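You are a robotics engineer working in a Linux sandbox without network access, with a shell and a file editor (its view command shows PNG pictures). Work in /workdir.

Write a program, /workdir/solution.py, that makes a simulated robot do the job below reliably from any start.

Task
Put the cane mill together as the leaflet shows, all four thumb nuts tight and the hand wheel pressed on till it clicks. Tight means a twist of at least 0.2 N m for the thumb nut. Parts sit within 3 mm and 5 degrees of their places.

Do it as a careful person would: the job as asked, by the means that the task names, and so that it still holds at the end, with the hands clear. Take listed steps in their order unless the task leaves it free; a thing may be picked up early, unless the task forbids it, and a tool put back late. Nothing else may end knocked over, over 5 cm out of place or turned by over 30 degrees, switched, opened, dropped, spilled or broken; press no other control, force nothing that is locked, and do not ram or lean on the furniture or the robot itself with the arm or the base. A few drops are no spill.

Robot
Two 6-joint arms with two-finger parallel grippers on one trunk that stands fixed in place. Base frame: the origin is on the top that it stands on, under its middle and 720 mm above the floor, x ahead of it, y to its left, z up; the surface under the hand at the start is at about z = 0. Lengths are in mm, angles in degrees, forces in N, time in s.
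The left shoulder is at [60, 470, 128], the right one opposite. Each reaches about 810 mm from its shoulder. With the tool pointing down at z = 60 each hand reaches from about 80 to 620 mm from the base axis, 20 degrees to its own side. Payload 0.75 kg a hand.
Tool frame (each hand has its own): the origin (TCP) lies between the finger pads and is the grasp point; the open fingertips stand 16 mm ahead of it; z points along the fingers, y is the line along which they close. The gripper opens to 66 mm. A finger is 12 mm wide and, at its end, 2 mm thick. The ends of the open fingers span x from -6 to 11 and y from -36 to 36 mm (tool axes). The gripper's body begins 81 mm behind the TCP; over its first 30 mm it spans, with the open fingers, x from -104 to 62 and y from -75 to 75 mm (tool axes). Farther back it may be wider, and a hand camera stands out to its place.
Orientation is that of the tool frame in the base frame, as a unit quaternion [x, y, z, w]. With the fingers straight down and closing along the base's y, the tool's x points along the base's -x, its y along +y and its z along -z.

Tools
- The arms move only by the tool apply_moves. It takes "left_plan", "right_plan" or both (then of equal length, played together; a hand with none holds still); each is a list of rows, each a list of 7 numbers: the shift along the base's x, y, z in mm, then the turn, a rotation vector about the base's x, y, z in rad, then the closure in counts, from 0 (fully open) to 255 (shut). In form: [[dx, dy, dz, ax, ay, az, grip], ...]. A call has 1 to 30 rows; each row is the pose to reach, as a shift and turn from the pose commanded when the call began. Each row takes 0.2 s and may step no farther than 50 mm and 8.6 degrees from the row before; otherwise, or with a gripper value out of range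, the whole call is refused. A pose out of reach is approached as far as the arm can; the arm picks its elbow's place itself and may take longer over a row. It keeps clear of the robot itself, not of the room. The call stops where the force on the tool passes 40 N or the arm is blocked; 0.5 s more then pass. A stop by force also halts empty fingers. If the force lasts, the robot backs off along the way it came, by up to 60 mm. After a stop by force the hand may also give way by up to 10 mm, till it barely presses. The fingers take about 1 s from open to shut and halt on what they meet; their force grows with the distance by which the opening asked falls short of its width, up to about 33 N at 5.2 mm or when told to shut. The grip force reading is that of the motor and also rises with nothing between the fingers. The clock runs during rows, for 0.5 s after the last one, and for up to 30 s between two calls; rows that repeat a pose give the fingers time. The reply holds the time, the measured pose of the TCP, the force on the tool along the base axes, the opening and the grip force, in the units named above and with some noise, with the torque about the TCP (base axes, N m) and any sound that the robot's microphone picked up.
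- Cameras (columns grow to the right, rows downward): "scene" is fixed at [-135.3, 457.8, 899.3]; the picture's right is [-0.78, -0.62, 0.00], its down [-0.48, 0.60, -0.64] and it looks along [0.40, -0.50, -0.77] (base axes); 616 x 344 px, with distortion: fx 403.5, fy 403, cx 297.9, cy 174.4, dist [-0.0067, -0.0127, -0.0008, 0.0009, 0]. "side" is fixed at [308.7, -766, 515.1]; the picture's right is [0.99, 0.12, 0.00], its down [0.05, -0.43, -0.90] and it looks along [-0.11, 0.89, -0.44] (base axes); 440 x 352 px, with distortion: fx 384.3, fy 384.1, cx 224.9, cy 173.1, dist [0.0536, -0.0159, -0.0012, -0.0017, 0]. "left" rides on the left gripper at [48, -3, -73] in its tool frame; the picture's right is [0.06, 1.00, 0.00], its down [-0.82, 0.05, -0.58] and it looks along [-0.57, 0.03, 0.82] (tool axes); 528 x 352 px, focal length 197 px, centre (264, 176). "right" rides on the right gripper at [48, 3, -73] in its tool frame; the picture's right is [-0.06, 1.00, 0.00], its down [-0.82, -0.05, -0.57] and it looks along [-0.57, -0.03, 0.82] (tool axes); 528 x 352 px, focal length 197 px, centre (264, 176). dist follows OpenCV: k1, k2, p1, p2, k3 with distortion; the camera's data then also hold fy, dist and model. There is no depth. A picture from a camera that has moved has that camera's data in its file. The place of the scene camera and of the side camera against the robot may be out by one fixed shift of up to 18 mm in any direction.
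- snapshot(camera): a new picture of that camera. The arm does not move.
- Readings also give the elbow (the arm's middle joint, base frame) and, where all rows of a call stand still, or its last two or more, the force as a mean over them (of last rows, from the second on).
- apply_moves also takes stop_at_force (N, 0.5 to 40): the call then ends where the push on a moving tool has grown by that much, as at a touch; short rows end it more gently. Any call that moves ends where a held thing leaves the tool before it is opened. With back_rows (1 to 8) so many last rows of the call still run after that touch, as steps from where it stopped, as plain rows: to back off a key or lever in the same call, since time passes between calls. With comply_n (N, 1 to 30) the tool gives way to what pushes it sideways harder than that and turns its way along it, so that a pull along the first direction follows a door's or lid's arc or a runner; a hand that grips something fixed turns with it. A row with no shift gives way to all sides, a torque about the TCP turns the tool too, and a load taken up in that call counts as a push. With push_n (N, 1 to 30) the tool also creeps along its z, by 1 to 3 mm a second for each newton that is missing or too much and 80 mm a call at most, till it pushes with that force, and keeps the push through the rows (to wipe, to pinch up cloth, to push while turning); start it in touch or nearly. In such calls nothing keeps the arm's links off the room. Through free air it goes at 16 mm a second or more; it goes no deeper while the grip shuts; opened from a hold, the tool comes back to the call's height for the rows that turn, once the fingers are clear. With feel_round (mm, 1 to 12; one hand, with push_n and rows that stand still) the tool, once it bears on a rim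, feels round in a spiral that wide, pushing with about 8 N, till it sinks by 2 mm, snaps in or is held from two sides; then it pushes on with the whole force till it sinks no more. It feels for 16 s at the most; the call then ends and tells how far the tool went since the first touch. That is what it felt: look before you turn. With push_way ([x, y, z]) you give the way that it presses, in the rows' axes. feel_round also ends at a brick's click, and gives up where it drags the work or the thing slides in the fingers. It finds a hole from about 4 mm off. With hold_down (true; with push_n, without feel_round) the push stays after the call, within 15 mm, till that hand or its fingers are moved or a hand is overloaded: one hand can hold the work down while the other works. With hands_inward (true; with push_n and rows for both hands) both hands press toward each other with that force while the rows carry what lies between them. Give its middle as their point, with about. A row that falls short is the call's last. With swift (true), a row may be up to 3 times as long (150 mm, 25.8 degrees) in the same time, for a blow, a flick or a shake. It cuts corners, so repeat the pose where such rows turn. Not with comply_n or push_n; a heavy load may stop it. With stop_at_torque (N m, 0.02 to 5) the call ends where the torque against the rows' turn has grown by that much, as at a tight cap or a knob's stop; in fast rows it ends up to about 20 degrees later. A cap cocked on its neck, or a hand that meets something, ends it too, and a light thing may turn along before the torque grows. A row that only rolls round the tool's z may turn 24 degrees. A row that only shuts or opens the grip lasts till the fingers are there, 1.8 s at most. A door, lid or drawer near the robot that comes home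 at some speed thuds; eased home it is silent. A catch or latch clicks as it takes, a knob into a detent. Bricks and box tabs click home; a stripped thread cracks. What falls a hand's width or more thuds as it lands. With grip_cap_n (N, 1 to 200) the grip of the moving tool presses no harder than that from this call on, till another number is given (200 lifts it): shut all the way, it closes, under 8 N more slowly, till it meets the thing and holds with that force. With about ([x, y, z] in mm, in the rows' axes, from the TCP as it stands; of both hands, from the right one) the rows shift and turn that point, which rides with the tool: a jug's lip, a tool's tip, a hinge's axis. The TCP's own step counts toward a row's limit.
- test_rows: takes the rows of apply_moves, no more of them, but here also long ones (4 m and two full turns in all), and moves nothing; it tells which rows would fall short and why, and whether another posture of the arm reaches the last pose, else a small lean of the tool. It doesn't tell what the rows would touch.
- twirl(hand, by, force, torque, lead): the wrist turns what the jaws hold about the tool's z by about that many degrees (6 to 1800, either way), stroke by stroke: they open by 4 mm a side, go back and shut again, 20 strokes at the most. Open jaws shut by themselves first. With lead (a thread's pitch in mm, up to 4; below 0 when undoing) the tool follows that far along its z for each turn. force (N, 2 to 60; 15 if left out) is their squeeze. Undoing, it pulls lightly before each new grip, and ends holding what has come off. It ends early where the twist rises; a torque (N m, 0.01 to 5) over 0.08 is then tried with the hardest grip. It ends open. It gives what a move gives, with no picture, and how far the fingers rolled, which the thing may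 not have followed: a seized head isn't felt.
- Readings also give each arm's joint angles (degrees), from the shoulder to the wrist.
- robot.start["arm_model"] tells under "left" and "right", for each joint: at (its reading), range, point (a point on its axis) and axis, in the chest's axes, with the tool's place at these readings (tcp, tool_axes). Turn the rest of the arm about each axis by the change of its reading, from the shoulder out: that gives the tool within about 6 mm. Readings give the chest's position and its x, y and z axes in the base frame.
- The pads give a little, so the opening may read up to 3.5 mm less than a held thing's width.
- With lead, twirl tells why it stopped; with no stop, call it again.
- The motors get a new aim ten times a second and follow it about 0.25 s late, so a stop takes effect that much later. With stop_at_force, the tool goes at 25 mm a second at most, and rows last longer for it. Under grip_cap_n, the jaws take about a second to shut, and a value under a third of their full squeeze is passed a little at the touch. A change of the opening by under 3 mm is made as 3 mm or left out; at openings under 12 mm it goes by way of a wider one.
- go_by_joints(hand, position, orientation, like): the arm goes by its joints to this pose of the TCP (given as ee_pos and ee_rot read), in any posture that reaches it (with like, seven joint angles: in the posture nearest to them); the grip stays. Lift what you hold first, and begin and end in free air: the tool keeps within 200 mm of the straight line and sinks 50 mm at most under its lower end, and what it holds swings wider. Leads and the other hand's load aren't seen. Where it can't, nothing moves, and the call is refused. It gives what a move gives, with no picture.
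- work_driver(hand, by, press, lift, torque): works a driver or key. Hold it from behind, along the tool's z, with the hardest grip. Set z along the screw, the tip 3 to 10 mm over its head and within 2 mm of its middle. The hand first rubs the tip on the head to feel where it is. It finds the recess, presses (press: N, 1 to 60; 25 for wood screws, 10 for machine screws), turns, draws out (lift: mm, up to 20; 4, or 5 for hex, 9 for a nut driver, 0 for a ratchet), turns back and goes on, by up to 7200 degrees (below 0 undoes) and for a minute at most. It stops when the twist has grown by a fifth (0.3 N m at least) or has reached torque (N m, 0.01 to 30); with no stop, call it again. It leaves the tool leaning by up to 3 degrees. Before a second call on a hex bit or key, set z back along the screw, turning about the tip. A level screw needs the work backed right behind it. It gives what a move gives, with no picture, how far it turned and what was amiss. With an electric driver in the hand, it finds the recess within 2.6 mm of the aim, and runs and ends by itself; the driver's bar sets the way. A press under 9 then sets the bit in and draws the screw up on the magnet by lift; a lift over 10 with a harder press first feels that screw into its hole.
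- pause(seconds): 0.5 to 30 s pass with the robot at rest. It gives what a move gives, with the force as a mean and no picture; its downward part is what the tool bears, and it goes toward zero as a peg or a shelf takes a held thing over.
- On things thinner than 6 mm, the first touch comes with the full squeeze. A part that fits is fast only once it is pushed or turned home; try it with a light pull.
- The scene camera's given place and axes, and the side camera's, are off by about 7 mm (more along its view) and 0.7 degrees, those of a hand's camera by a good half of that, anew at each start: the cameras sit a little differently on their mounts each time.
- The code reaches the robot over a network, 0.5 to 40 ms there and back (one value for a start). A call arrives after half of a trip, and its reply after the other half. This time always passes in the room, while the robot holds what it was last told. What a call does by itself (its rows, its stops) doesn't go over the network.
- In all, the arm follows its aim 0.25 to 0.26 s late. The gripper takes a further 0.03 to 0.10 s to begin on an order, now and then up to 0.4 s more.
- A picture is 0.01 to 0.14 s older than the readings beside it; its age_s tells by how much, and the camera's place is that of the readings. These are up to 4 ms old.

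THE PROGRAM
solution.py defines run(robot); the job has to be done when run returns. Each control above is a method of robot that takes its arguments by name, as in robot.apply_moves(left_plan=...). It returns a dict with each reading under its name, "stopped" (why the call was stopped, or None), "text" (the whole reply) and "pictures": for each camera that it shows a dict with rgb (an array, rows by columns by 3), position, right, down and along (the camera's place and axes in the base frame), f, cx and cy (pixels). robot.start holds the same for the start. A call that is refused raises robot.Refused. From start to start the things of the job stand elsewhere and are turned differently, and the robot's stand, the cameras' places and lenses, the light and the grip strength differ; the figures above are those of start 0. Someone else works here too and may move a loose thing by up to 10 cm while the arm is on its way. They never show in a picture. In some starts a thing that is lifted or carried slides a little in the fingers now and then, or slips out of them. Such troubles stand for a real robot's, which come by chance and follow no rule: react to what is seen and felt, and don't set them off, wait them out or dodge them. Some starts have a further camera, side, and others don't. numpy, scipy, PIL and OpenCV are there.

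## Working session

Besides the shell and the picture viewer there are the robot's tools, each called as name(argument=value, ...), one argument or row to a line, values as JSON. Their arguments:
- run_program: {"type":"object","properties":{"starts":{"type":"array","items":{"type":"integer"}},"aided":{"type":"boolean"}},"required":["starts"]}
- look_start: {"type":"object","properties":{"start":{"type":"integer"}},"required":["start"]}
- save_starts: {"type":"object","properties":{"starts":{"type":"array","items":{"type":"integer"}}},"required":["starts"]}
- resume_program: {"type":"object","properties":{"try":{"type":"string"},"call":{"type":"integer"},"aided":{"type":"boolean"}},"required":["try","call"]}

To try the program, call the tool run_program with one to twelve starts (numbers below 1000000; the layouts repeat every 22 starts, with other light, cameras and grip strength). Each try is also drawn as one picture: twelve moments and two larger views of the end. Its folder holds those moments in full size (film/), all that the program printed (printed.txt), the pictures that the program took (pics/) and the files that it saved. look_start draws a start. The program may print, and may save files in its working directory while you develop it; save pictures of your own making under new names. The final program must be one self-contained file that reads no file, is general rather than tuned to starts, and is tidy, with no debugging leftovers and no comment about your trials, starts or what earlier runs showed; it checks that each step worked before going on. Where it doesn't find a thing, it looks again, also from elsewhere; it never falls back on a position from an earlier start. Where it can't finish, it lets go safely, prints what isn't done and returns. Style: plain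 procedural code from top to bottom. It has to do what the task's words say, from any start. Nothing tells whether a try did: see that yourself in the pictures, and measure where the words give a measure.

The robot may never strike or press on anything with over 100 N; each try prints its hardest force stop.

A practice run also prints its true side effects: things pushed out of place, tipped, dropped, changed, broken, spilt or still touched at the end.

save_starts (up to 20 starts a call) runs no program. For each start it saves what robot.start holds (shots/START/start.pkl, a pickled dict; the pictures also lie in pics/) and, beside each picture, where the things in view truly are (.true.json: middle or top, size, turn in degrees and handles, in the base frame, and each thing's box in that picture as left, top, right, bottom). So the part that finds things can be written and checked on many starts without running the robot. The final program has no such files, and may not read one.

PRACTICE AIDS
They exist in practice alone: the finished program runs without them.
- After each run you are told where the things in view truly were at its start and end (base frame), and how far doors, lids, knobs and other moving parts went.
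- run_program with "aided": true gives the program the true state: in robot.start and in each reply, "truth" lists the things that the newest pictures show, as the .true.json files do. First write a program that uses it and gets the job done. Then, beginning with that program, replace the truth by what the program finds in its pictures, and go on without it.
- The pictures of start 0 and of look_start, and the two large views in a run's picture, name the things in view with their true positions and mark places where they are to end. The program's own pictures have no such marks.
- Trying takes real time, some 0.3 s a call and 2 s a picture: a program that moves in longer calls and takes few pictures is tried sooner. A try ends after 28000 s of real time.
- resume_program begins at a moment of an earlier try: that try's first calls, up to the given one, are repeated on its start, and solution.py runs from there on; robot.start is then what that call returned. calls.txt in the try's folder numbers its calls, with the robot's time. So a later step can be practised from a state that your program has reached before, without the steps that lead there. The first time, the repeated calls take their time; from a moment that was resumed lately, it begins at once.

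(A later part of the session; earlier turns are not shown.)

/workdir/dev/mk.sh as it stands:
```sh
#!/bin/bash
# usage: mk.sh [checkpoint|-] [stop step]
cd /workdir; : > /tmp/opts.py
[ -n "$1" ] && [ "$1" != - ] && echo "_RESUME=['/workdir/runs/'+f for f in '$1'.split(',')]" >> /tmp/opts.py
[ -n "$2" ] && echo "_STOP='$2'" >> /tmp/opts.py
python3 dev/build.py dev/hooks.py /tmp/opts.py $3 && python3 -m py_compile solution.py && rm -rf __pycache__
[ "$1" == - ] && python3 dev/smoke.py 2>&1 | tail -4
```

```bash
cd /workdir; cat src/g_move.py src/h_plan.py
```

```text
# ---------------------------------------------------------------- moving

FOREARM_SHAPE = make_shape([rod(34, -FOREARM, 20)])
TABLE = make_shape([box((-200, 800), 800, -8, 0)])
TRUNK = make_shape([rod(52, 0, 62), rod(36, 62, 100), prism(circle(28, 100), circle(28, 500, -150))])
LEAFLET = make_shape([box((378, 600), (-260, 300), 0, 205),
                      prism(oblong((382, 600), (-225, 265), 200), oblong((478, 600), (-225, 265), 470))])
CRADLE = make_shape([box(23, 20, 0, 12)])


def arm_bodies(arm, joints, opening):
    """The gripper and the forearm as (shape, pose) pairs."""
    tool, points, axes = true_chain(arm, joints)
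    forearm = pose(points[3], np.column_stack([np.cross(axes[4], axes[3]), axes[4], axes[3]]))
    return [(gripper_shape(round(opening)), tool), (FOREARM_SHAPE, forearm)]


def held_by(arm):
    return [thing for thing in world.things if thing.parent is arm]


def free_arms():
    return [arm for arm in world.arms.values() if not held_by(arm)]


def obstacles(arm=None, but=None):
    """What stands in the way, as (shape, pose) pairs; for an arm, the other arm too."""
    bodies = [(shape, np.eye(4)) for shape in (TABLE, TRUNK, LEAFLET)] + world.fixtures
    bodies += [(thing.shape, where(thing)) for thing in world.things if thing is not but and not is_arm(thing.parent)]
    for other in world.arms.values():
        if arm is not None and other is not arm:
            bodies += arm_bodies(other, joints_now(other), other.opening)
    return bodies


def rooms(bodies, others, enough):
    """The free distance from the bodies to each of the others, up to enough."""
    out = np.full(len(others), float(enough))
    middles = np.array([place(at, shape.middle) for shape, at in others])
    radii = np.array([shape.radius for shape, _ in others])
    for shape, at in bodies:
        within = place(inverse(at), middles)
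        outside = np.linalg.norm(within - np.clip(within, shape.low, shape.high), axis=1)
        for index in np.flatnonzero(outside < radii + enough):
            out[index] = room_between((shape, at), others[index], out[index])
    return out


def call(name, **arguments):
    """Calls a control of the robot. A stop that wasn't asked for is a trouble."""
    reply = getattr(world.robot, name)(**arguments)
    take_readings(reply)
    world.heard += reply["text"].partition("heard:")[2].partition("\n")[0]
    moved = [arm for hand, arm in world.arms.items() if hand + "_plan" in arguments or hand == arguments.get("hand")]
    stopped = reply["stopped"] or ("a pose is out of reach" if "out of reach" in reply["text"] else "")
    for arm in moved:
        if stopped or name == "go_by_joints":
            arm.aimed, arm.lead = arm.reading[:3, :3], np.zeros(6)
        for thing in held_by(arm):
            if arm.grip == 255 and ("left the tool" in stopped or arm.opening < 0.3 * thing.grip.width):
                attach(thing, None, spread(10, 10))
                thing.lost = True
                need(False, f"the {thing.kind} slipped out of the fingers")
    need(not stopped or "asked" in stopped, stopped)
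    return reply


def friction_play(arm):
    """How far each joint's aim has to lead before the joint follows."""
    reach = np.linalg.norm((arm.reading[:3, 3] - SHOULDER[arm.hand])[:2])
    return np.radians([0.3, reach / 600, 0.2 + reach / 1200, 0.05, 0.17, 0.25])


def follow(arm, path, lead=1.0, **options):
    """Plays joint angles from the present ones on, leading the friction by that share of it."""
    play, before, leads = lead * friction_play(arm), joints_now(arm), [arm.lead]
    for change in np.diff(path, axis=0):
        leads.append(np.clip(leads[-1] + 10 * change, -play, play))
    aim = pose(chain(arm.hand, path[0] + arm.lead)[0][:3, 3], arm.aimed)
    sag = joints_for(arm.hand, aim) - path[0] - arm.lead
    aims = [aim] + [chain(arm.hand, joints)[0] for joints in np.clip(path + sag + leads, -JOINT_LIMITS, JOINT_LIMITS)[1:]]
    for first in range(0, len(aims) - 1, 30):
        rows = [[*gap(aims[first], later), arm.grip] for later in aims[first + 1:first + 31]]
        if call("apply_moves", **{arm.hand + "_plan": rows}, **options)["stopped"]:
            return
        arm.aimed = aims[first + len(rows)][:3, :3]
    moved = joints_now(arm) - before
    arm.lead = np.clip(leads[-1] + (3 * moved if "push_n" in options else path[-1] - path[0] - moved), -play, play)


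def aim_afresh(arm):
    """Commands the present pose outright, so that the rows that follow start from a known one."""
    call("go_by_joints", hand=arm.hand, position=arm.reading[:3, 3].tolist(), like=world.reply[arm.hand + "_joint angles"],
         orientation=Rotation.from_matrix(arm.reading[:3, :3]).as_quat().tolist())


def roll(arm, degrees, advance=0.0, pace=20.0, **options):
    """Turns the last joint alone, pace degrees a row, and advances along its axis. Tells whether it went all the way."""
    axis, count = arm.aimed[:, 2], 1 + int(abs(degrees) / pace)
    rows = [[*(share * advance * axis), *(share * np.radians(degrees) * axis), arm.grip]
            for share in np.arange(1, count + 1) / count]
    stopped = call("apply_moves", **{arm.hand + "_plan": rows}, **options)["stopped"]
    if not stopped:
        arm.aimed = turn(np.radians(degrees) * axis) @ arm.aimed
        arm.lead[5] = np.sign(degrees) * friction_play(arm)[5]
    return not stopped


def glide(arm, goal, pace=12.0, dwell=0, **options):
    """Moves the tool straight to a pose, pace mm a row, and dwells there for so many rows."""
    start = where(arm)
    mm, degrees = apart(start, goal)
    shares = np.r_[np.linspace(0, 1, 2 + int(max(mm / pace, degrees / 4))), np.ones(dwell)]
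    follow(arm, joints_at(arm, [nudge(start, share * gap(start, goal)) for share in shares]), **options)


def home_in(arm, goal, mm, degrees=1.5, tries=8, point=(0, 0, 0)):
    """Repeats what is left of the way, as the soft joints stop short, until a point of the tool is there."""
    for _ in range(tries):
        off = np.linalg.norm(place(where(arm), point) - place(goal, point))
        if off < mm and apart(where(arm), goal)[1] < degrees:
            return True
        glide(arm, goal)
        need(np.linalg.norm(force_on(arm)) < 26, "the hand meets something")
    return False


def as_read(arm, way):
    """A true direction at the tool, as the arm's readings have it."""
    return unit(chain(arm.hand, joints_at(arm, pose(20 * way) @ where(arm)))[0][:3, 3] - arm.reading[:3, 3])


def press(arm, goal, way, force, dwell=0):
    """Glides to the goal while pushing that way with that force."""
    glide(arm, goal, dwell=dwell, push_n=force, push_way=as_read(arm, way).tolist())


def force_on(arm):
    return np.array(world.reply[arm.hand + "_wrist_force"])


def bear(*pushes):
    """For each (arm, force) pair, shifts the arm's aim a little, so that it pushes more nearly with that force."""
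    call("apply_moves", **{arm.hand + "_plan": [[*(0.3 * (force + force_on(arm))), 0, 0, 0, arm.grip]]
                           for arm, force in pushes})


def retreat(arm, away):
    """Backs the tool off in a straight line, with care at first, and no farther than it reaches."""
    start, length = where(arm), np.linalg.norm(away)
    for mm in [mm for mm in (7, 18, 45, 80, 120, 160) if mm < length] + [length]:
        goal = pose(mm * unit(away)) @ start
        if joints_at(arm, goal)[2] > np.radians(25):
            glide(arm, goal)


def set_opening(arm, opening):
    arm.grip = 255 if opening == 0 else int(np.clip((66 - opening) / 0.257, 0, 255))
    follow(arm, np.array([joints_now(arm)] * 2), lead=0.2)


def joint_path(arm, corners):
    """Joint angles along straight runs between the corners, eased at both ends, one for each row."""
    fine = np.vstack([np.linspace(a, b, 12)[:-1] for a, b in zip(corners, corners[1:])] + corners[-1:])
    tools = [chain(arm.hand, joints)[0] for joints in fine]
    rows = np.cumsum([0] + [np.max(np.array(apart(a, b)) / [28, 6.5]) + 1e-6 for a, b in zip(tools, tools[1:])])
    shares = np.linspace(0, 1, int(1.25 * rows[-1]) + 3)
    marks = rows[-1] * (shares - 0.2 * np.sin(2 * np.pi * shares) / (2 * np.pi))
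    return np.column_stack([np.interp(marks, rows, angles) for angles in fine.T])


def detours(hand, start, end):
    """Lists of corners from start to end: straight for the tool, for the joints, with the arm raised, then at random."""
    raised, begun = np.radians([0, -1, 0, 0, 1, 0]), start + 0.04 * (end - start)
    tool, goal = chain(hand, start)[0], chain(hand, end)[0]
    straight = joints_for(hand, np.array([nudge(tool, share * gap(tool, goal)) for share in np.linspace(0, 1, 11)]))
    if abs(np.diff(straight, axis=0)).max() < 0.45:
        yield list(straight)
    yield [start, end]
    for first, last in sorted(itertools.product((0, 8, 16, 28), repeat=2), key=sum)[1:]:
        yield [start, begun + first * raised, end + last * raised, end]
    for _ in range(400):
        scatter = np.radians(world.chance.normal(0, [8, 12, 12, 5, 12, 30], (2, 6)))
        yield [start, begun + 12 * raised + scatter[0], end + 12 * raised + scatter[1], end]


def travel(arm, goal, margin=22.0):
    """Takes the tool, and what it holds, to a pose along a path with room around it."""
    others, loads = obstacles(arm), held_by(arm)

    def room(joints):
        bodies = arm_bodies(arm, joints, arm.opening)
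        tool = bodies[0][1]
        off_shoulder = min(np.linalg.norm((tool[:3, 3] - SHOULDER[arm.hand])[:2]) - 165, margin)
        return np.r_[rooms(bodies + [(load.shape, tool @ load.local) for load in loads], others, margin), off_shoulder]

    start, end = joints_now(arm), joints_at(arm, goal)
    needed = np.minimum(room(start), room(end)) - 3
    strained = min(strain(arm.hand, np.array([start, end])).max(), 4)
    for count, corners in enumerate(detours(arm.hand, start, end)):
        if any(strain(arm.hand, corner) > strained + 0.3 + count / 100 for corner in corners[1:-1]):
            continue
        path = joint_path(arm, corners)
        order = world.chance.permutation(2 * len(path) - 1)
        if all((room((path[index // 2] + path[(index + 1) // 2]) / 2) >= needed).all() for index in order):
            return follow(arm, path)
    raise RuntimeError(f"the {arm.hand} hand finds no free path")


def rest_pose(arm):
    return shift(210, SIDE[arm.hand] * 380, 230) @ DOWN


def park(arm):
    if apart(where(arm), rest_pose(arm))[0] > 40:
        travel(arm, rest_pose(arm))


def use(arm):
    """Gets the other arm out of the way."""
    for other in world.arms.values():
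        if other is not arm:
            park(other)
# ---------------------------------------------------------------- choosing grips

ABOVE = 50.0


def grips_at(points, facings, leans, width, pinch=PINCH):
    """Tool poses in a part's axes that pinch it at the points; the first point and no lean cost least."""
    return [SimpleNamespace(at=pose(point) @ facing @ spin(Y, lean) @ inverse(pose(pinch)), width=width,
                            opening=width + 20, skew=np.eye(4),
                            cost=min(lean / 22, 2, key=abs) ** 2 + np.linalg.norm(np.subtract(point, points[0])) / 25)
            for point, facing, lean in itertools.product(points, facings, leans)]


def skewed(grips, sides=(0, -1, 1)):
    """The grips, also begun wide open and to one side, or tipped sideways; the shutting fingers right the part."""
    return [SimpleNamespace(at=grip.at, width=grip.width, opening=66 if side else grip.width + 15,
                            cost=grip.cost + 5 * abs(side) + 7 * abs(tip),
                            skew=pose(PINCH) @ spin(X, 12 * tip) @ pose(side * (28 - grip.width / 2) * Y - PINCH))
            for grip, side, tip in itertools.product(grips, sides, (0, -1, 1))]


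def from_above(every, first=0):
    return [spin(Z, yaw) @ DOWN for yaw in range(first, 360, every)]


def along_bar(z, farthest=20):
    return [(x, 0, z) for x in sorted(range(-farthest, farthest + 1, 10), key=abs)]


def across_bar(height):
    """Grips on a bar's top and bottom faces, between its notch and its holes."""
    points = [(x, y, height / 2) for x in (15, -15) for y in (3.5, -3.5)]
    return grips_at(points, [spin(X, 90), spin(X, -90)], ALL_ROUND, height)


def round_roller(leans):
    facings = [spin(Z, yaw) @ spin(Y, 90) @ spin(Z, flip) for yaw in range(0, 360, 9) for flip in (0, 180)]
    return grips_at([(0, 0, z) for z in (5, -3, 12, -11)], facings, leans, 37.8, PINCH + 1.5 * Z)


LEANS, STEEP_LEANS, ALL_ROUND = range(-32, 33, 8), range(-56, 57, 8), range(-176, 180, 8)
GRIPS = {
    "pan": [grip for x, y in itertools.product((-57.3, 57.3), (0, -9, 9))
            for grip in grips_at([(x, y, 17.5)], from_above(180, 90), (-5, 0, 5), 1.5)],
    "short roller": round_roller((-20, -10, -5, 0, 5, 10, 20)),
    "block": grips_at(along_bar(31), from_above(180), LEANS, 16),
    "saddle": grips_at(along_bar(16), from_above(180), LEANS, 16),
    "cover": grips_at([(0, 0, 12.5)], from_above(30), LEANS, 16.7),
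    "nut": grips_at([(0, 0, 10.5)], from_above(20), LEANS, 25.7),
    "wheel": grips_at([(0, 0, 19)], from_above(18), (0,), 27.8),
}
# Grips that only serve to get a part out of a tight spot, or to right it.
SPARE_GRIPS = {
    "pan": skewed([grip for x, y in itertools.product((0, -20, 20, -40, 40), (-28.7, 28.7))
                   for grip in grips_at([(x, y, 17.5)], from_above(180), range(-45, 46, 15), 1.5)] + GRIPS["pan"], (0,)),
    "short roller": round_roller((-54, -42, -30, 30, 42, 54)),
    "block": grips_at(along_bar(31, 30) + along_bar(11, 30), from_above(180), ALL_ROUND, 16) + across_bar(42.3),
    "saddle": skewed(grips_at(along_bar(19, 30), from_above(180), STEEP_LEANS, 16))
    + grips_at(along_bar(10, 30), from_above(180), ALL_ROUND, 16) + across_bar(24),
    "cover": skewed(grips_at([(0, 0, 12.5)], from_above(30), STEEP_LEANS, 16.7)),
    "nut": skewed(grips_at([(0, 0, 13)], from_above(12), STEEP_LEANS, 25.7))
    + grips_at([(0, 0, 9)], from_above(12), ALL_ROUND, 25.7, PINCH + 2.5 * Z),
    "wheel": grips_at([(0, 0, 19)], from_above(18), STEEP_LEANS, 27.8),
}
GRIPS["long roller"], SPARE_GRIPS["long roller"] = GRIPS["short roller"], SPARE_GRIPS["short roller"]
# The ways in which a part that has fallen over can be stood on the way to righting it.
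ON_END = {kind: turned([0], (90, -90), range(0, 360, 30)) for kind in ("block", "saddle")}
ON_END["nut"] = [way @ spin(Z, angle) for way in turned([90], [0], range(0, 360, 30)) for angle in range(0, 360, 36)]


def strain_along(arm, tools, away):
    """The strain of reaching each of the tool poses from that far away."""
    tilt = np.degrees(np.arccos(np.clip(-tools[..., 2, 2], -1, 1))) if away[2] > 1 else 0
    return sum(strain(arm.hand, joints_at(arm, at)) for at in (tools, pose(away) @ tools)) / 2 + (tilt / 30) ** 2


def clearances(arm, tool, away, opening, others):
    """How close the arm comes to each of the others on that way to a pose, up to 12 mm."""
    free = np.full(len(others), 12.0)
    for share in (0, 0.2, 0.5, 1):
        if free.min() > -2:
            bodies = arm_bodies(arm, joints_at(arm, pose(share * away) @ tool), opening)
            free = np.minimum(free, rooms(bodies, others, 12))
    return free


def crowding(arm, tool, away, opening, others):
    """A cost for small clearances; infinite if the arm would touch."""
    free = clearances(arm, tool, away, opening, others)
    return np.inf if free.min() < 1 else ((12 - free) ** 2).sum() / 30


def taking(arm, thing, start, grip, others):
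    """As crowding, for coming down to the thing; it must also have room to follow the shutting fingers."""
    tool = start @ grip.at @ grip.skew
    if abs(grip.skew[1, 3]) > 5 and rooms([(thing.shape, shift(0, 0, 8) @ tool @ inverse(grip.at))], others, 1).min() < 0:
        return np.inf
    return crowding(arm, tool, ABOVE * Z, grip.opening, others + [(thing.shape, start)])


def lifting_costs(starts, grips):
    """The cost of each hand, grip and start, before obstacles are counted."""
    tools = np.array(starts) @ np.array([grip.at @ grip.skew for grip in grips])[:, None]
    return np.array([strain_along(arm, tools, ABOVE * Z) + [[grip.cost] for grip in grips] for arm in world.arms.values()])


def placing_costs(goals, grips, away):
    """The same for each hand, grip and goal."""
    tools = np.array(goals) @ np.array([grip.at for grip in grips])[:, None]
    return np.array([strain_along(arm, tools, away) for arm in world.arms.values()])


def cheapest(costs):
    """The indices of the finite costs, the lowest first."""
    return zip(*np.unravel_index(np.argsort(costs, axis=None)[:np.isfinite(costs).sum()], costs.shape))


def plan_carry(thing, start, goals, grips, away):
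    """The best hand, grip and goal for taking the thing from start to a goal, or None."""
    costs, others = lifting_costs([start], grips) + placing_costs(goals, grips, away), obstacles(but=thing)
    best, lifting = None, {}
    for count, (hand, which, goal) in enumerate(cheapest(costs)):
        arm, grip, cost = world.arms[HANDS[hand]], grips[which], costs[hand, which, goal]
        if count > (150 if best else 1500) or best and cost >= best.cost - 0.3:
            break
        if (hand, which) not in lifting:
            lifting[hand, which] = taking(arm, thing, start, grip, others)
        cost += lifting[hand, which]
        if cost < (best.cost if best else np.inf):
            cost += crowding(arm, goals[goal] @ grip.at, away, grip.width + 6, others)
        if cost < (best.cost if best else np.inf):
            best = SimpleNamespace(arm=arm, grip=grip, goal=goals[goal], cost=cost)
    return best


def with_room(grips, costs, crowded):
    """The cheapest few of the grips that aren't too crowded."""
    found = {}
    for hand, which, spot in itertools.islice(cheapest(costs), 6000):
        if len(found) < 120 and which not in found and np.isfinite(crowded(world.arms[HANDS[hand]], grips[which], spot)):
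            found[which] = grips[which]
    return list(found.values())


def downward(grips, *pose_lists):
    """The grips in which the fingers point fairly well down at some pose of each list."""
    ups = [np.array(poses)[:, 2, :3] for poses in pose_lists]
    return [grip for grip in grips if all((up @ grip.at[:3, 2]).min() < -0.5 for up in ups)]


def free_spots(thing, ways, most):
    """Poses on the board, turned in one of these ways, that have room around them."""
    board, others, ways = where(world.board), obstacles(but=thing), [on_floor(thing.shape, way) for way in ways]
    spots = [board @ shift(x, y, 0) for x in range(-90, 91, 20) for y in range(-240, 241, 20) if abs(y) > 100 or x < -30]
    spots = world.chance.permutation([spot @ way for spot in spots for way in ways])
    return list(itertools.islice((spot for spot in spots
                                  if rooms([(thing.shape, shift(0, 0, 8) @ spot)], others, 7.5).min() > 7), most))


def plan_stopover(thing, spots, goals, grips, away):
    """A plan for putting the thing down at a spot from which one of the grips can take it to a goal, or None."""
    start, others = where(thing), obstacles(but=thing)
    firsts = spots and downward(GRIPS[thing.kind] + SPARE_GRIPS[thing.kind], [start], spots)
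    firsts = firsts and with_room(firsts, lifting_costs([start], firsts),
                                  lambda arm, grip, _: taking(arm, thing, start, grip, others))
    seconds = firsts and with_room(grips, placing_costs(goals, grips, away), lambda arm, grip, goal: crowding(
        arm, goals[goal] @ grip.at, away, grip.width + 6, others))
    if not seconds:
        return None
    costs = ((lifting_costs([start], firsts) + placing_costs(spots, firsts, ABOVE * Z)).min(axis=(0, 1))
             + (lifting_costs(spots, seconds) + placing_costs(goals, seconds, away).min(axis=2, keepdims=True)).min(axis=(0, 1))
             + [apart(spot, start)[0] / 400 for spot in spots])
    best = None
    for count, (index,) in enumerate(cheapest(costs)):
        if best and (count > 25 or costs[index] >= best.cost - 1):
            break
        first = plan_carry(thing, start, [spots[index]], firsts, ABOVE * Z)
        second = first and plan_carry(thing, spots[index], goals, seconds, away)
        if second and (best is None or first.cost + second.cost < best.cost):
            best, first.cost = first, first.cost + second.cost
    return best


def plan_shifting(thing, goals, away):
    """A plan for putting the thing down upright at a better spot; failing that, on end, to be righted from there."""
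    spots = free_spots(thing, [spin(Z, yaw) @ LAID[thing.kind][0] for yaw in range(0, 360, 45)], 500)
    plan = plan_stopover(thing, spots, goals, GRIPS[thing.kind], away)
    if plan is None and spots and thing.kind in ON_END:
        grips = downward(SPARE_GRIPS[thing.kind], ON_END[thing.kind], spots)
        plan = plan_stopover(thing, free_spots(thing, ON_END[thing.kind], 500), spots[:60], grips, ABOVE * Z)
    return plan
```

```bash
cd /workdir; cat src/f_look.py; dev/mk.sh -
```

```text
# ---------------------------------------------------------------- looking and searching

def turned(rolls, pitches, yaws):
    return [spin(Z, yaw) @ spin(Y, pitch) @ spin(X, roll) for roll, pitch, yaw in itertools.product(rolls, pitches, yaws)]


ROUND, TIPS = ("short roller", "long roller", "nut", "wheel"), (0, -20, 20)
# The ways in which each kind of thing is laid out, and those in which it may lie after a fall.
LAID = {kind: turned([0], [0], range(-90, 90, 6)) for kind in COLOURS}
LAID["nut"], LAID["wheel"] = [np.eye(4)], turned([0], [0], range(0, 360, 12))
LAID["short roller"] = LAID["long roller"] = turned([-90], [0], range(0, 360, 6))
FALLEN = {kind: turned(TIPS, TIPS, range(-90, 90, 10)) for kind in ("frame", "pan", "cover")}
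FALLEN["wheel"] = turned(TIPS, TIPS, range(0, 360, 12))
FALLEN["nut"] = turned((0, 180), [0], [0]) + turned((45, 90), [0], range(0, 360, 15))
FALLEN["short roller"] = FALLEN["long roller"] = turned((-105, -90, -75), [0], range(0, 360, 6))
FALLEN["block"] = turned(range(-60, 91, 30), TIPS, range(0, 180, 10)) + turned([0], [90], range(0, 180, 15))
FALLEN["saddle"] = turned(range(0, 360, 30), TIPS, range(0, 180, 10)) + turned([0], [90], range(0, 360, 15))


def blinds_for(node, arm):
    """All that may hide the node from the arm's camera, as (shape, pose) pairs."""
    others = [other for other in world.arms.values() if other is not arm]
    return ([(thing.shape, where(thing)) for thing in known_things() if thing is not node and thing is not world.board]
            + [(gripper_shape(round(other.opening)), where(other)) for other in others])


def colour_share(view, kind, at, blinds):
    """How much of what shows of a thing at that pose has the thing's colour."""
    points = place(at, SHAPES[kind].core)
    points = points[in_sight(view, points, blinds)]
    if kind not in COLOURS or len(points) < 5:
        return 1.0
    return view.colours[COLOURS[kind]][pixel_of(view, project(view, points))].mean(dtype="f4")


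def match_known(view, arm, node, shape, blinds):
    effect = sway_seen(arm, node)
    return match_shape(view, shape, where(node), effect @ world.covariance @ effect.T + spread(0.3, 0.1), blinds)


def sight(view, arm, thing):
    """The match of a thing in the view; its seen is None where too little shows to tell."""
    blinds = blinds_for(thing, arm)
    match = match_known(view, arm, thing, thing.shape, blinds)
    match.seen = None
    if match.count >= min(18 if thing.parent is arm else 40, 0.35 * len(thing.shape.edges)):
        coloured = thing.parent is arm or thing is world.frame or colour_share(view, thing.kind, match.at, blinds) > 0.25
        match.seen = bool(match.quality > (0.64 if not coloured else 0.36 if "roller" in thing.kind else 0.48))
    return match


def sight_shifted(view, arm, thing):
    """As sight, for a thing that may have slid a little; what is known of it is loosened only if that helps."""
    match, before = sight(view, arm, thing), (thing.local, world.covariance.copy())
    if match.seen is not None and match.quality < 0.62:
        if thing.parent is arm:
            square_in_grip(thing, 6.0, 12.0)
        else:
            loosen(thing, resting_doubt(thing.kind, 7, 5))
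        wider = sight(view, arm, thing)
        if wider.seen and wider.quality > match.quality + 0.07:
            return wider
        thing.local, world.covariance = before
    return match


def look(arm, *watched):
    """Takes a picture and brings the places of all things in it up to date.

    The frame, what is held and the watched things are also sought round their places.
    Afterwards each thing's seen is True, False if it isn't where it should be, or None if it can't be told.
    """
    view = make_view(arm, world.robot.snapshot(camera=arm.hand)["pictures"][arm.hand])
    if arm.opening > 60:
        match = match_known(view, arm, arm, finger_outline(arm.opening), [])
        if match.quality > 0.55:
            fuse(arm, arm, match)
    view.at = where(arm) @ arm.mount
    fingers = finger_solids(arm.opening, -1) + finger_solids(arm.opening, 1)
    view.fingers = silhouette(view, [points for _, points in fingers], where(arm))
    for thing in world.things:
        thing.seen = None
    for thing in known_things():
        if thing.kind not in ("frame", "board") and apart(view.at, where(thing))[0] > 380:
            continue
        if thing.parent is arm:
            square_in_grip(thing, 2.0, 3.0)
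        may_slide = thing.parent is arm or any(thing is other for other in (world.frame, *watched))
        match = thing.match = (sight_shifted if may_slide else sight)(view, arm, thing)
        thing.seen = match.seen
        if thing.seen:
            match.weight *= 0.08 if "roller" in thing.kind else 1.0
            fuse(arm, thing, match)
            view.at = where(arm) @ arm.mount
    world.views = world.views[-13:] + [view]
    return view


def floor_under(points):
    """The height of the table, the board or the frame's base under each point."""
    heights, tops = np.full(len(points), 0.0 if world.board else BOARD_TOP), {"board": 0, "frame": BASE_TOP}
    for thing in [thing for thing in known_things() if thing.kind in tops]:
        within = (abs(place(inverse(where(thing)), points)[:, :2]) < thing.shape.high[:2]).all(axis=1)
        heights = np.maximum(heights, within * (BOARD_TOP + tops[thing.kind]))
    return heights


def hover(shape, at):
    """How far a shape at that pose is clear of the floor under its middle."""
    return place(at, shape.skin)[:, 2].min() - floor_under(place(at, [shape.middle]))[0]


def on_floor(shape, way):
    """The shape turned that way, with its middle over the origin and its lowest point at the origin's height."""
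    return shift(*-place(way, shape.middle)[:2], -place(way, shape.skin)[:, 2].min()) @ way


def painted(views, maps, points):
    """The mean of the views' maps where they show the points; less where they only show them from afar."""
    total, weights = 0.0, 1 / 400 ** 2
    for view, values in zip(views, maps):
        pixels = project(view, points)
        index = pixel_of(view, pixels)
        weight = ((pixels > 0) & (pixels < view.size - 1)).all(axis=-1) & ~view.fingers[index]
        weight = weight / ((points - view.at[:3, 3]) ** 2).sum(axis=-1)
        total, weights = total + weight * values[index], weights + weight
    return total / weights


def best_views(views, shape, at, blinds):
    """The views that show a shape at that pose, the nearest and most complete first."""
    shown = [in_sight(view, place(at, shape.core), blinds).mean() for view in views]
    order = np.argsort([-share ** 2 / apart(view.at, at)[0] for share, view in zip(shown, views)])
    return [views[index] for index in order if shown[index] > 0.3]


def colour_patches(kind, views, maps, most):
    """Patches of floor, as arrays of spots, over which the views show the colour of this kind."""
    grid = np.stack(np.meshgrid(np.arange(-90, 420, 3.0), np.arange(-420, 420, 3.0), [0.0]), axis=-1)[:, :, 0]
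    spots, radius = grid.reshape(-1, 3), SHAPES[kind].radius
    spots[:, 2] = floor_under(spots)
    blobs = painted(views, [values ** 2 for values in maps], grid + (28 if kind == "block" else 12) * Z)
    for foot, size in ((SHOULDER["left"], 135), (SHOULDER["right"], 135), (np.zeros(3), 60)):
        blobs[np.linalg.norm((grid - foot)[..., :2], axis=-1) < size] = 0
    blobs = (cv2.GaussianBlur(blobs, (0, 0), min(radius / 9, 8)) - 0.7 * cv2.GaussianBlur(blobs, (0, 0), radius / 3)).ravel()
    least, patches = max(0.3, 1.8 * blobs.max()) / most, []
    while blobs.max() > least and len(patches) < most:
        distances = np.linalg.norm((spots - spots[blobs.argmax()])[:, :2], axis=1)
        patches.append(spots[distances < 0.45 * radius + 10])
        blobs[distances < 0.6 * radius + 10] = 0
    return patches


def likely_poses(kind, views, known, blinds, ways, lifts, most):
    """Poses at which a thing of this kind would cover its colour and lie on edges, the best first."""
    shape, colour = SHAPES[kind], COLOURS[kind]
    maps = [view.colours[colour].copy() for view in views]
    for (view, values), thing in itertools.product(zip(views, maps), known):
        if COLOURS.get(thing.kind) == colour or {COLOURS.get(thing.kind), colour} == {"steel", "nylon"}:
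            values[silhouette(view, thing.shape.pieces, where(thing))] = 0
    found = []
    for patch in colour_patches(kind, views, maps, most)[:5 if len(lifts) > 1 else most]:
        middle, spots = np.median(patch, axis=0), np.vstack([patch + lift * Z for lift in lifts])
        near = best_views(views, shape, pose(middle) @ on_floor(shape, ways[0]), blinds)[:2]
        for at in [on_floor(shape, way) for way in ways if near]:
            scores = np.zeros(len(spots))
            for view in near:
                points, normals = edges_in_sight(view, shape, pose(middle) @ at, [])
                some = slice(None, None, 1 + len(points) // 90)
                if len(points) >= 10:
                    pixels = project(view, spots[:, None] + place(at, points[some]))
                    scores += edge_score(view, pixels, normals[some]) / len(near)
            top = np.argsort(-scores)[:8]
            shares = painted(views, maps, spots[top, None] + place(at, shape.core)).mean(axis=1)
            found += [(scores[index] * min(share, 0.5), pose(spots[index]) @ at)
                      for index, share in zip(top, shares) if share > 0.2]
    chosen = []
    for _, at in sorted(found, key=lambda pair: -pair[0])[:300]:
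        if all(np.linalg.norm(place(at, shape.core) - place(other, shape.core), axis=1).mean() > 9 for other in chosen):
            chosen.append(at)
    return chosen[:most]


def search(kind, views, known, most=6, fallen=False, doubt=spread([3, 3, 2], [1, 1, 5])):
    """The best place for a thing of this kind that none of the known things takes, or None."""
    shape, blinds = SHAPES[kind], [(thing.shape, where(thing)) for thing in known if thing.kind != "board"]
    ways, lifts, best = (FALLEN if fallen else LAID)[kind], (0, 10, 20) if fallen else (0,), None
    for at in likely_poses(kind, views, known, blinds, ways, lifts, most):
        covariance, matches = doubt + fallen * spread([0, 0, 4], [9, 9, 0]), []
        for view in best_views(views, shape, at, blinds)[:3]:
            match = match_shape(view, shape, at, covariance + spread(1.0, 0.3), blinds)
            if match.count:
                matches.append(match)
                at, covariance = match.at, np.linalg.inv(np.linalg.inv(covariance) + 0.05 * match.weight)
        if matches and all(room_between((shape, shift(0, 0, 3) @ at), blind, 0.0) > -1.9 for blind in blinds):
            quality = np.average([match.quality for match in matches], weights=[match.count for match in matches])
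            quality -= fallen * 0.05 * max(-hover(shape, at) - 2, 0)
            if quality > (0.42 if "roller" in kind else 0.52) and (best is None or quality > best.quality):
                best = SimpleNamespace(at=at, quality=quality, match=matches[0])
    return best


def resting_doubt(kind, mm, degrees):
    return spread([mm, mm, 1.5], [1.5, 1.5, degrees]) if "roller" in kind else spread([mm, mm, 0.2], [0.1, 0.1, degrees])


def settled(kind, at):
    """The pose laid flat on the floor, on the side that is most nearly down. A roller stays as it is."""
    if "roller" in kind:
        return at
    up = at[2, :3] * [1, 1, 0] if kind in ROUND and abs(at[2, 2]) < 0.6 else at[2, :3] * (abs(at[2, :3]) > 0.57)
    at = nudge(at, np.r_[0, 0, 0, np.cross(at[:3, :3] @ unit(up), Z)])
    return shift(0, 0, -hover(SHAPES[kind], at)) @ at
undefined: set()
smoke ok []
```

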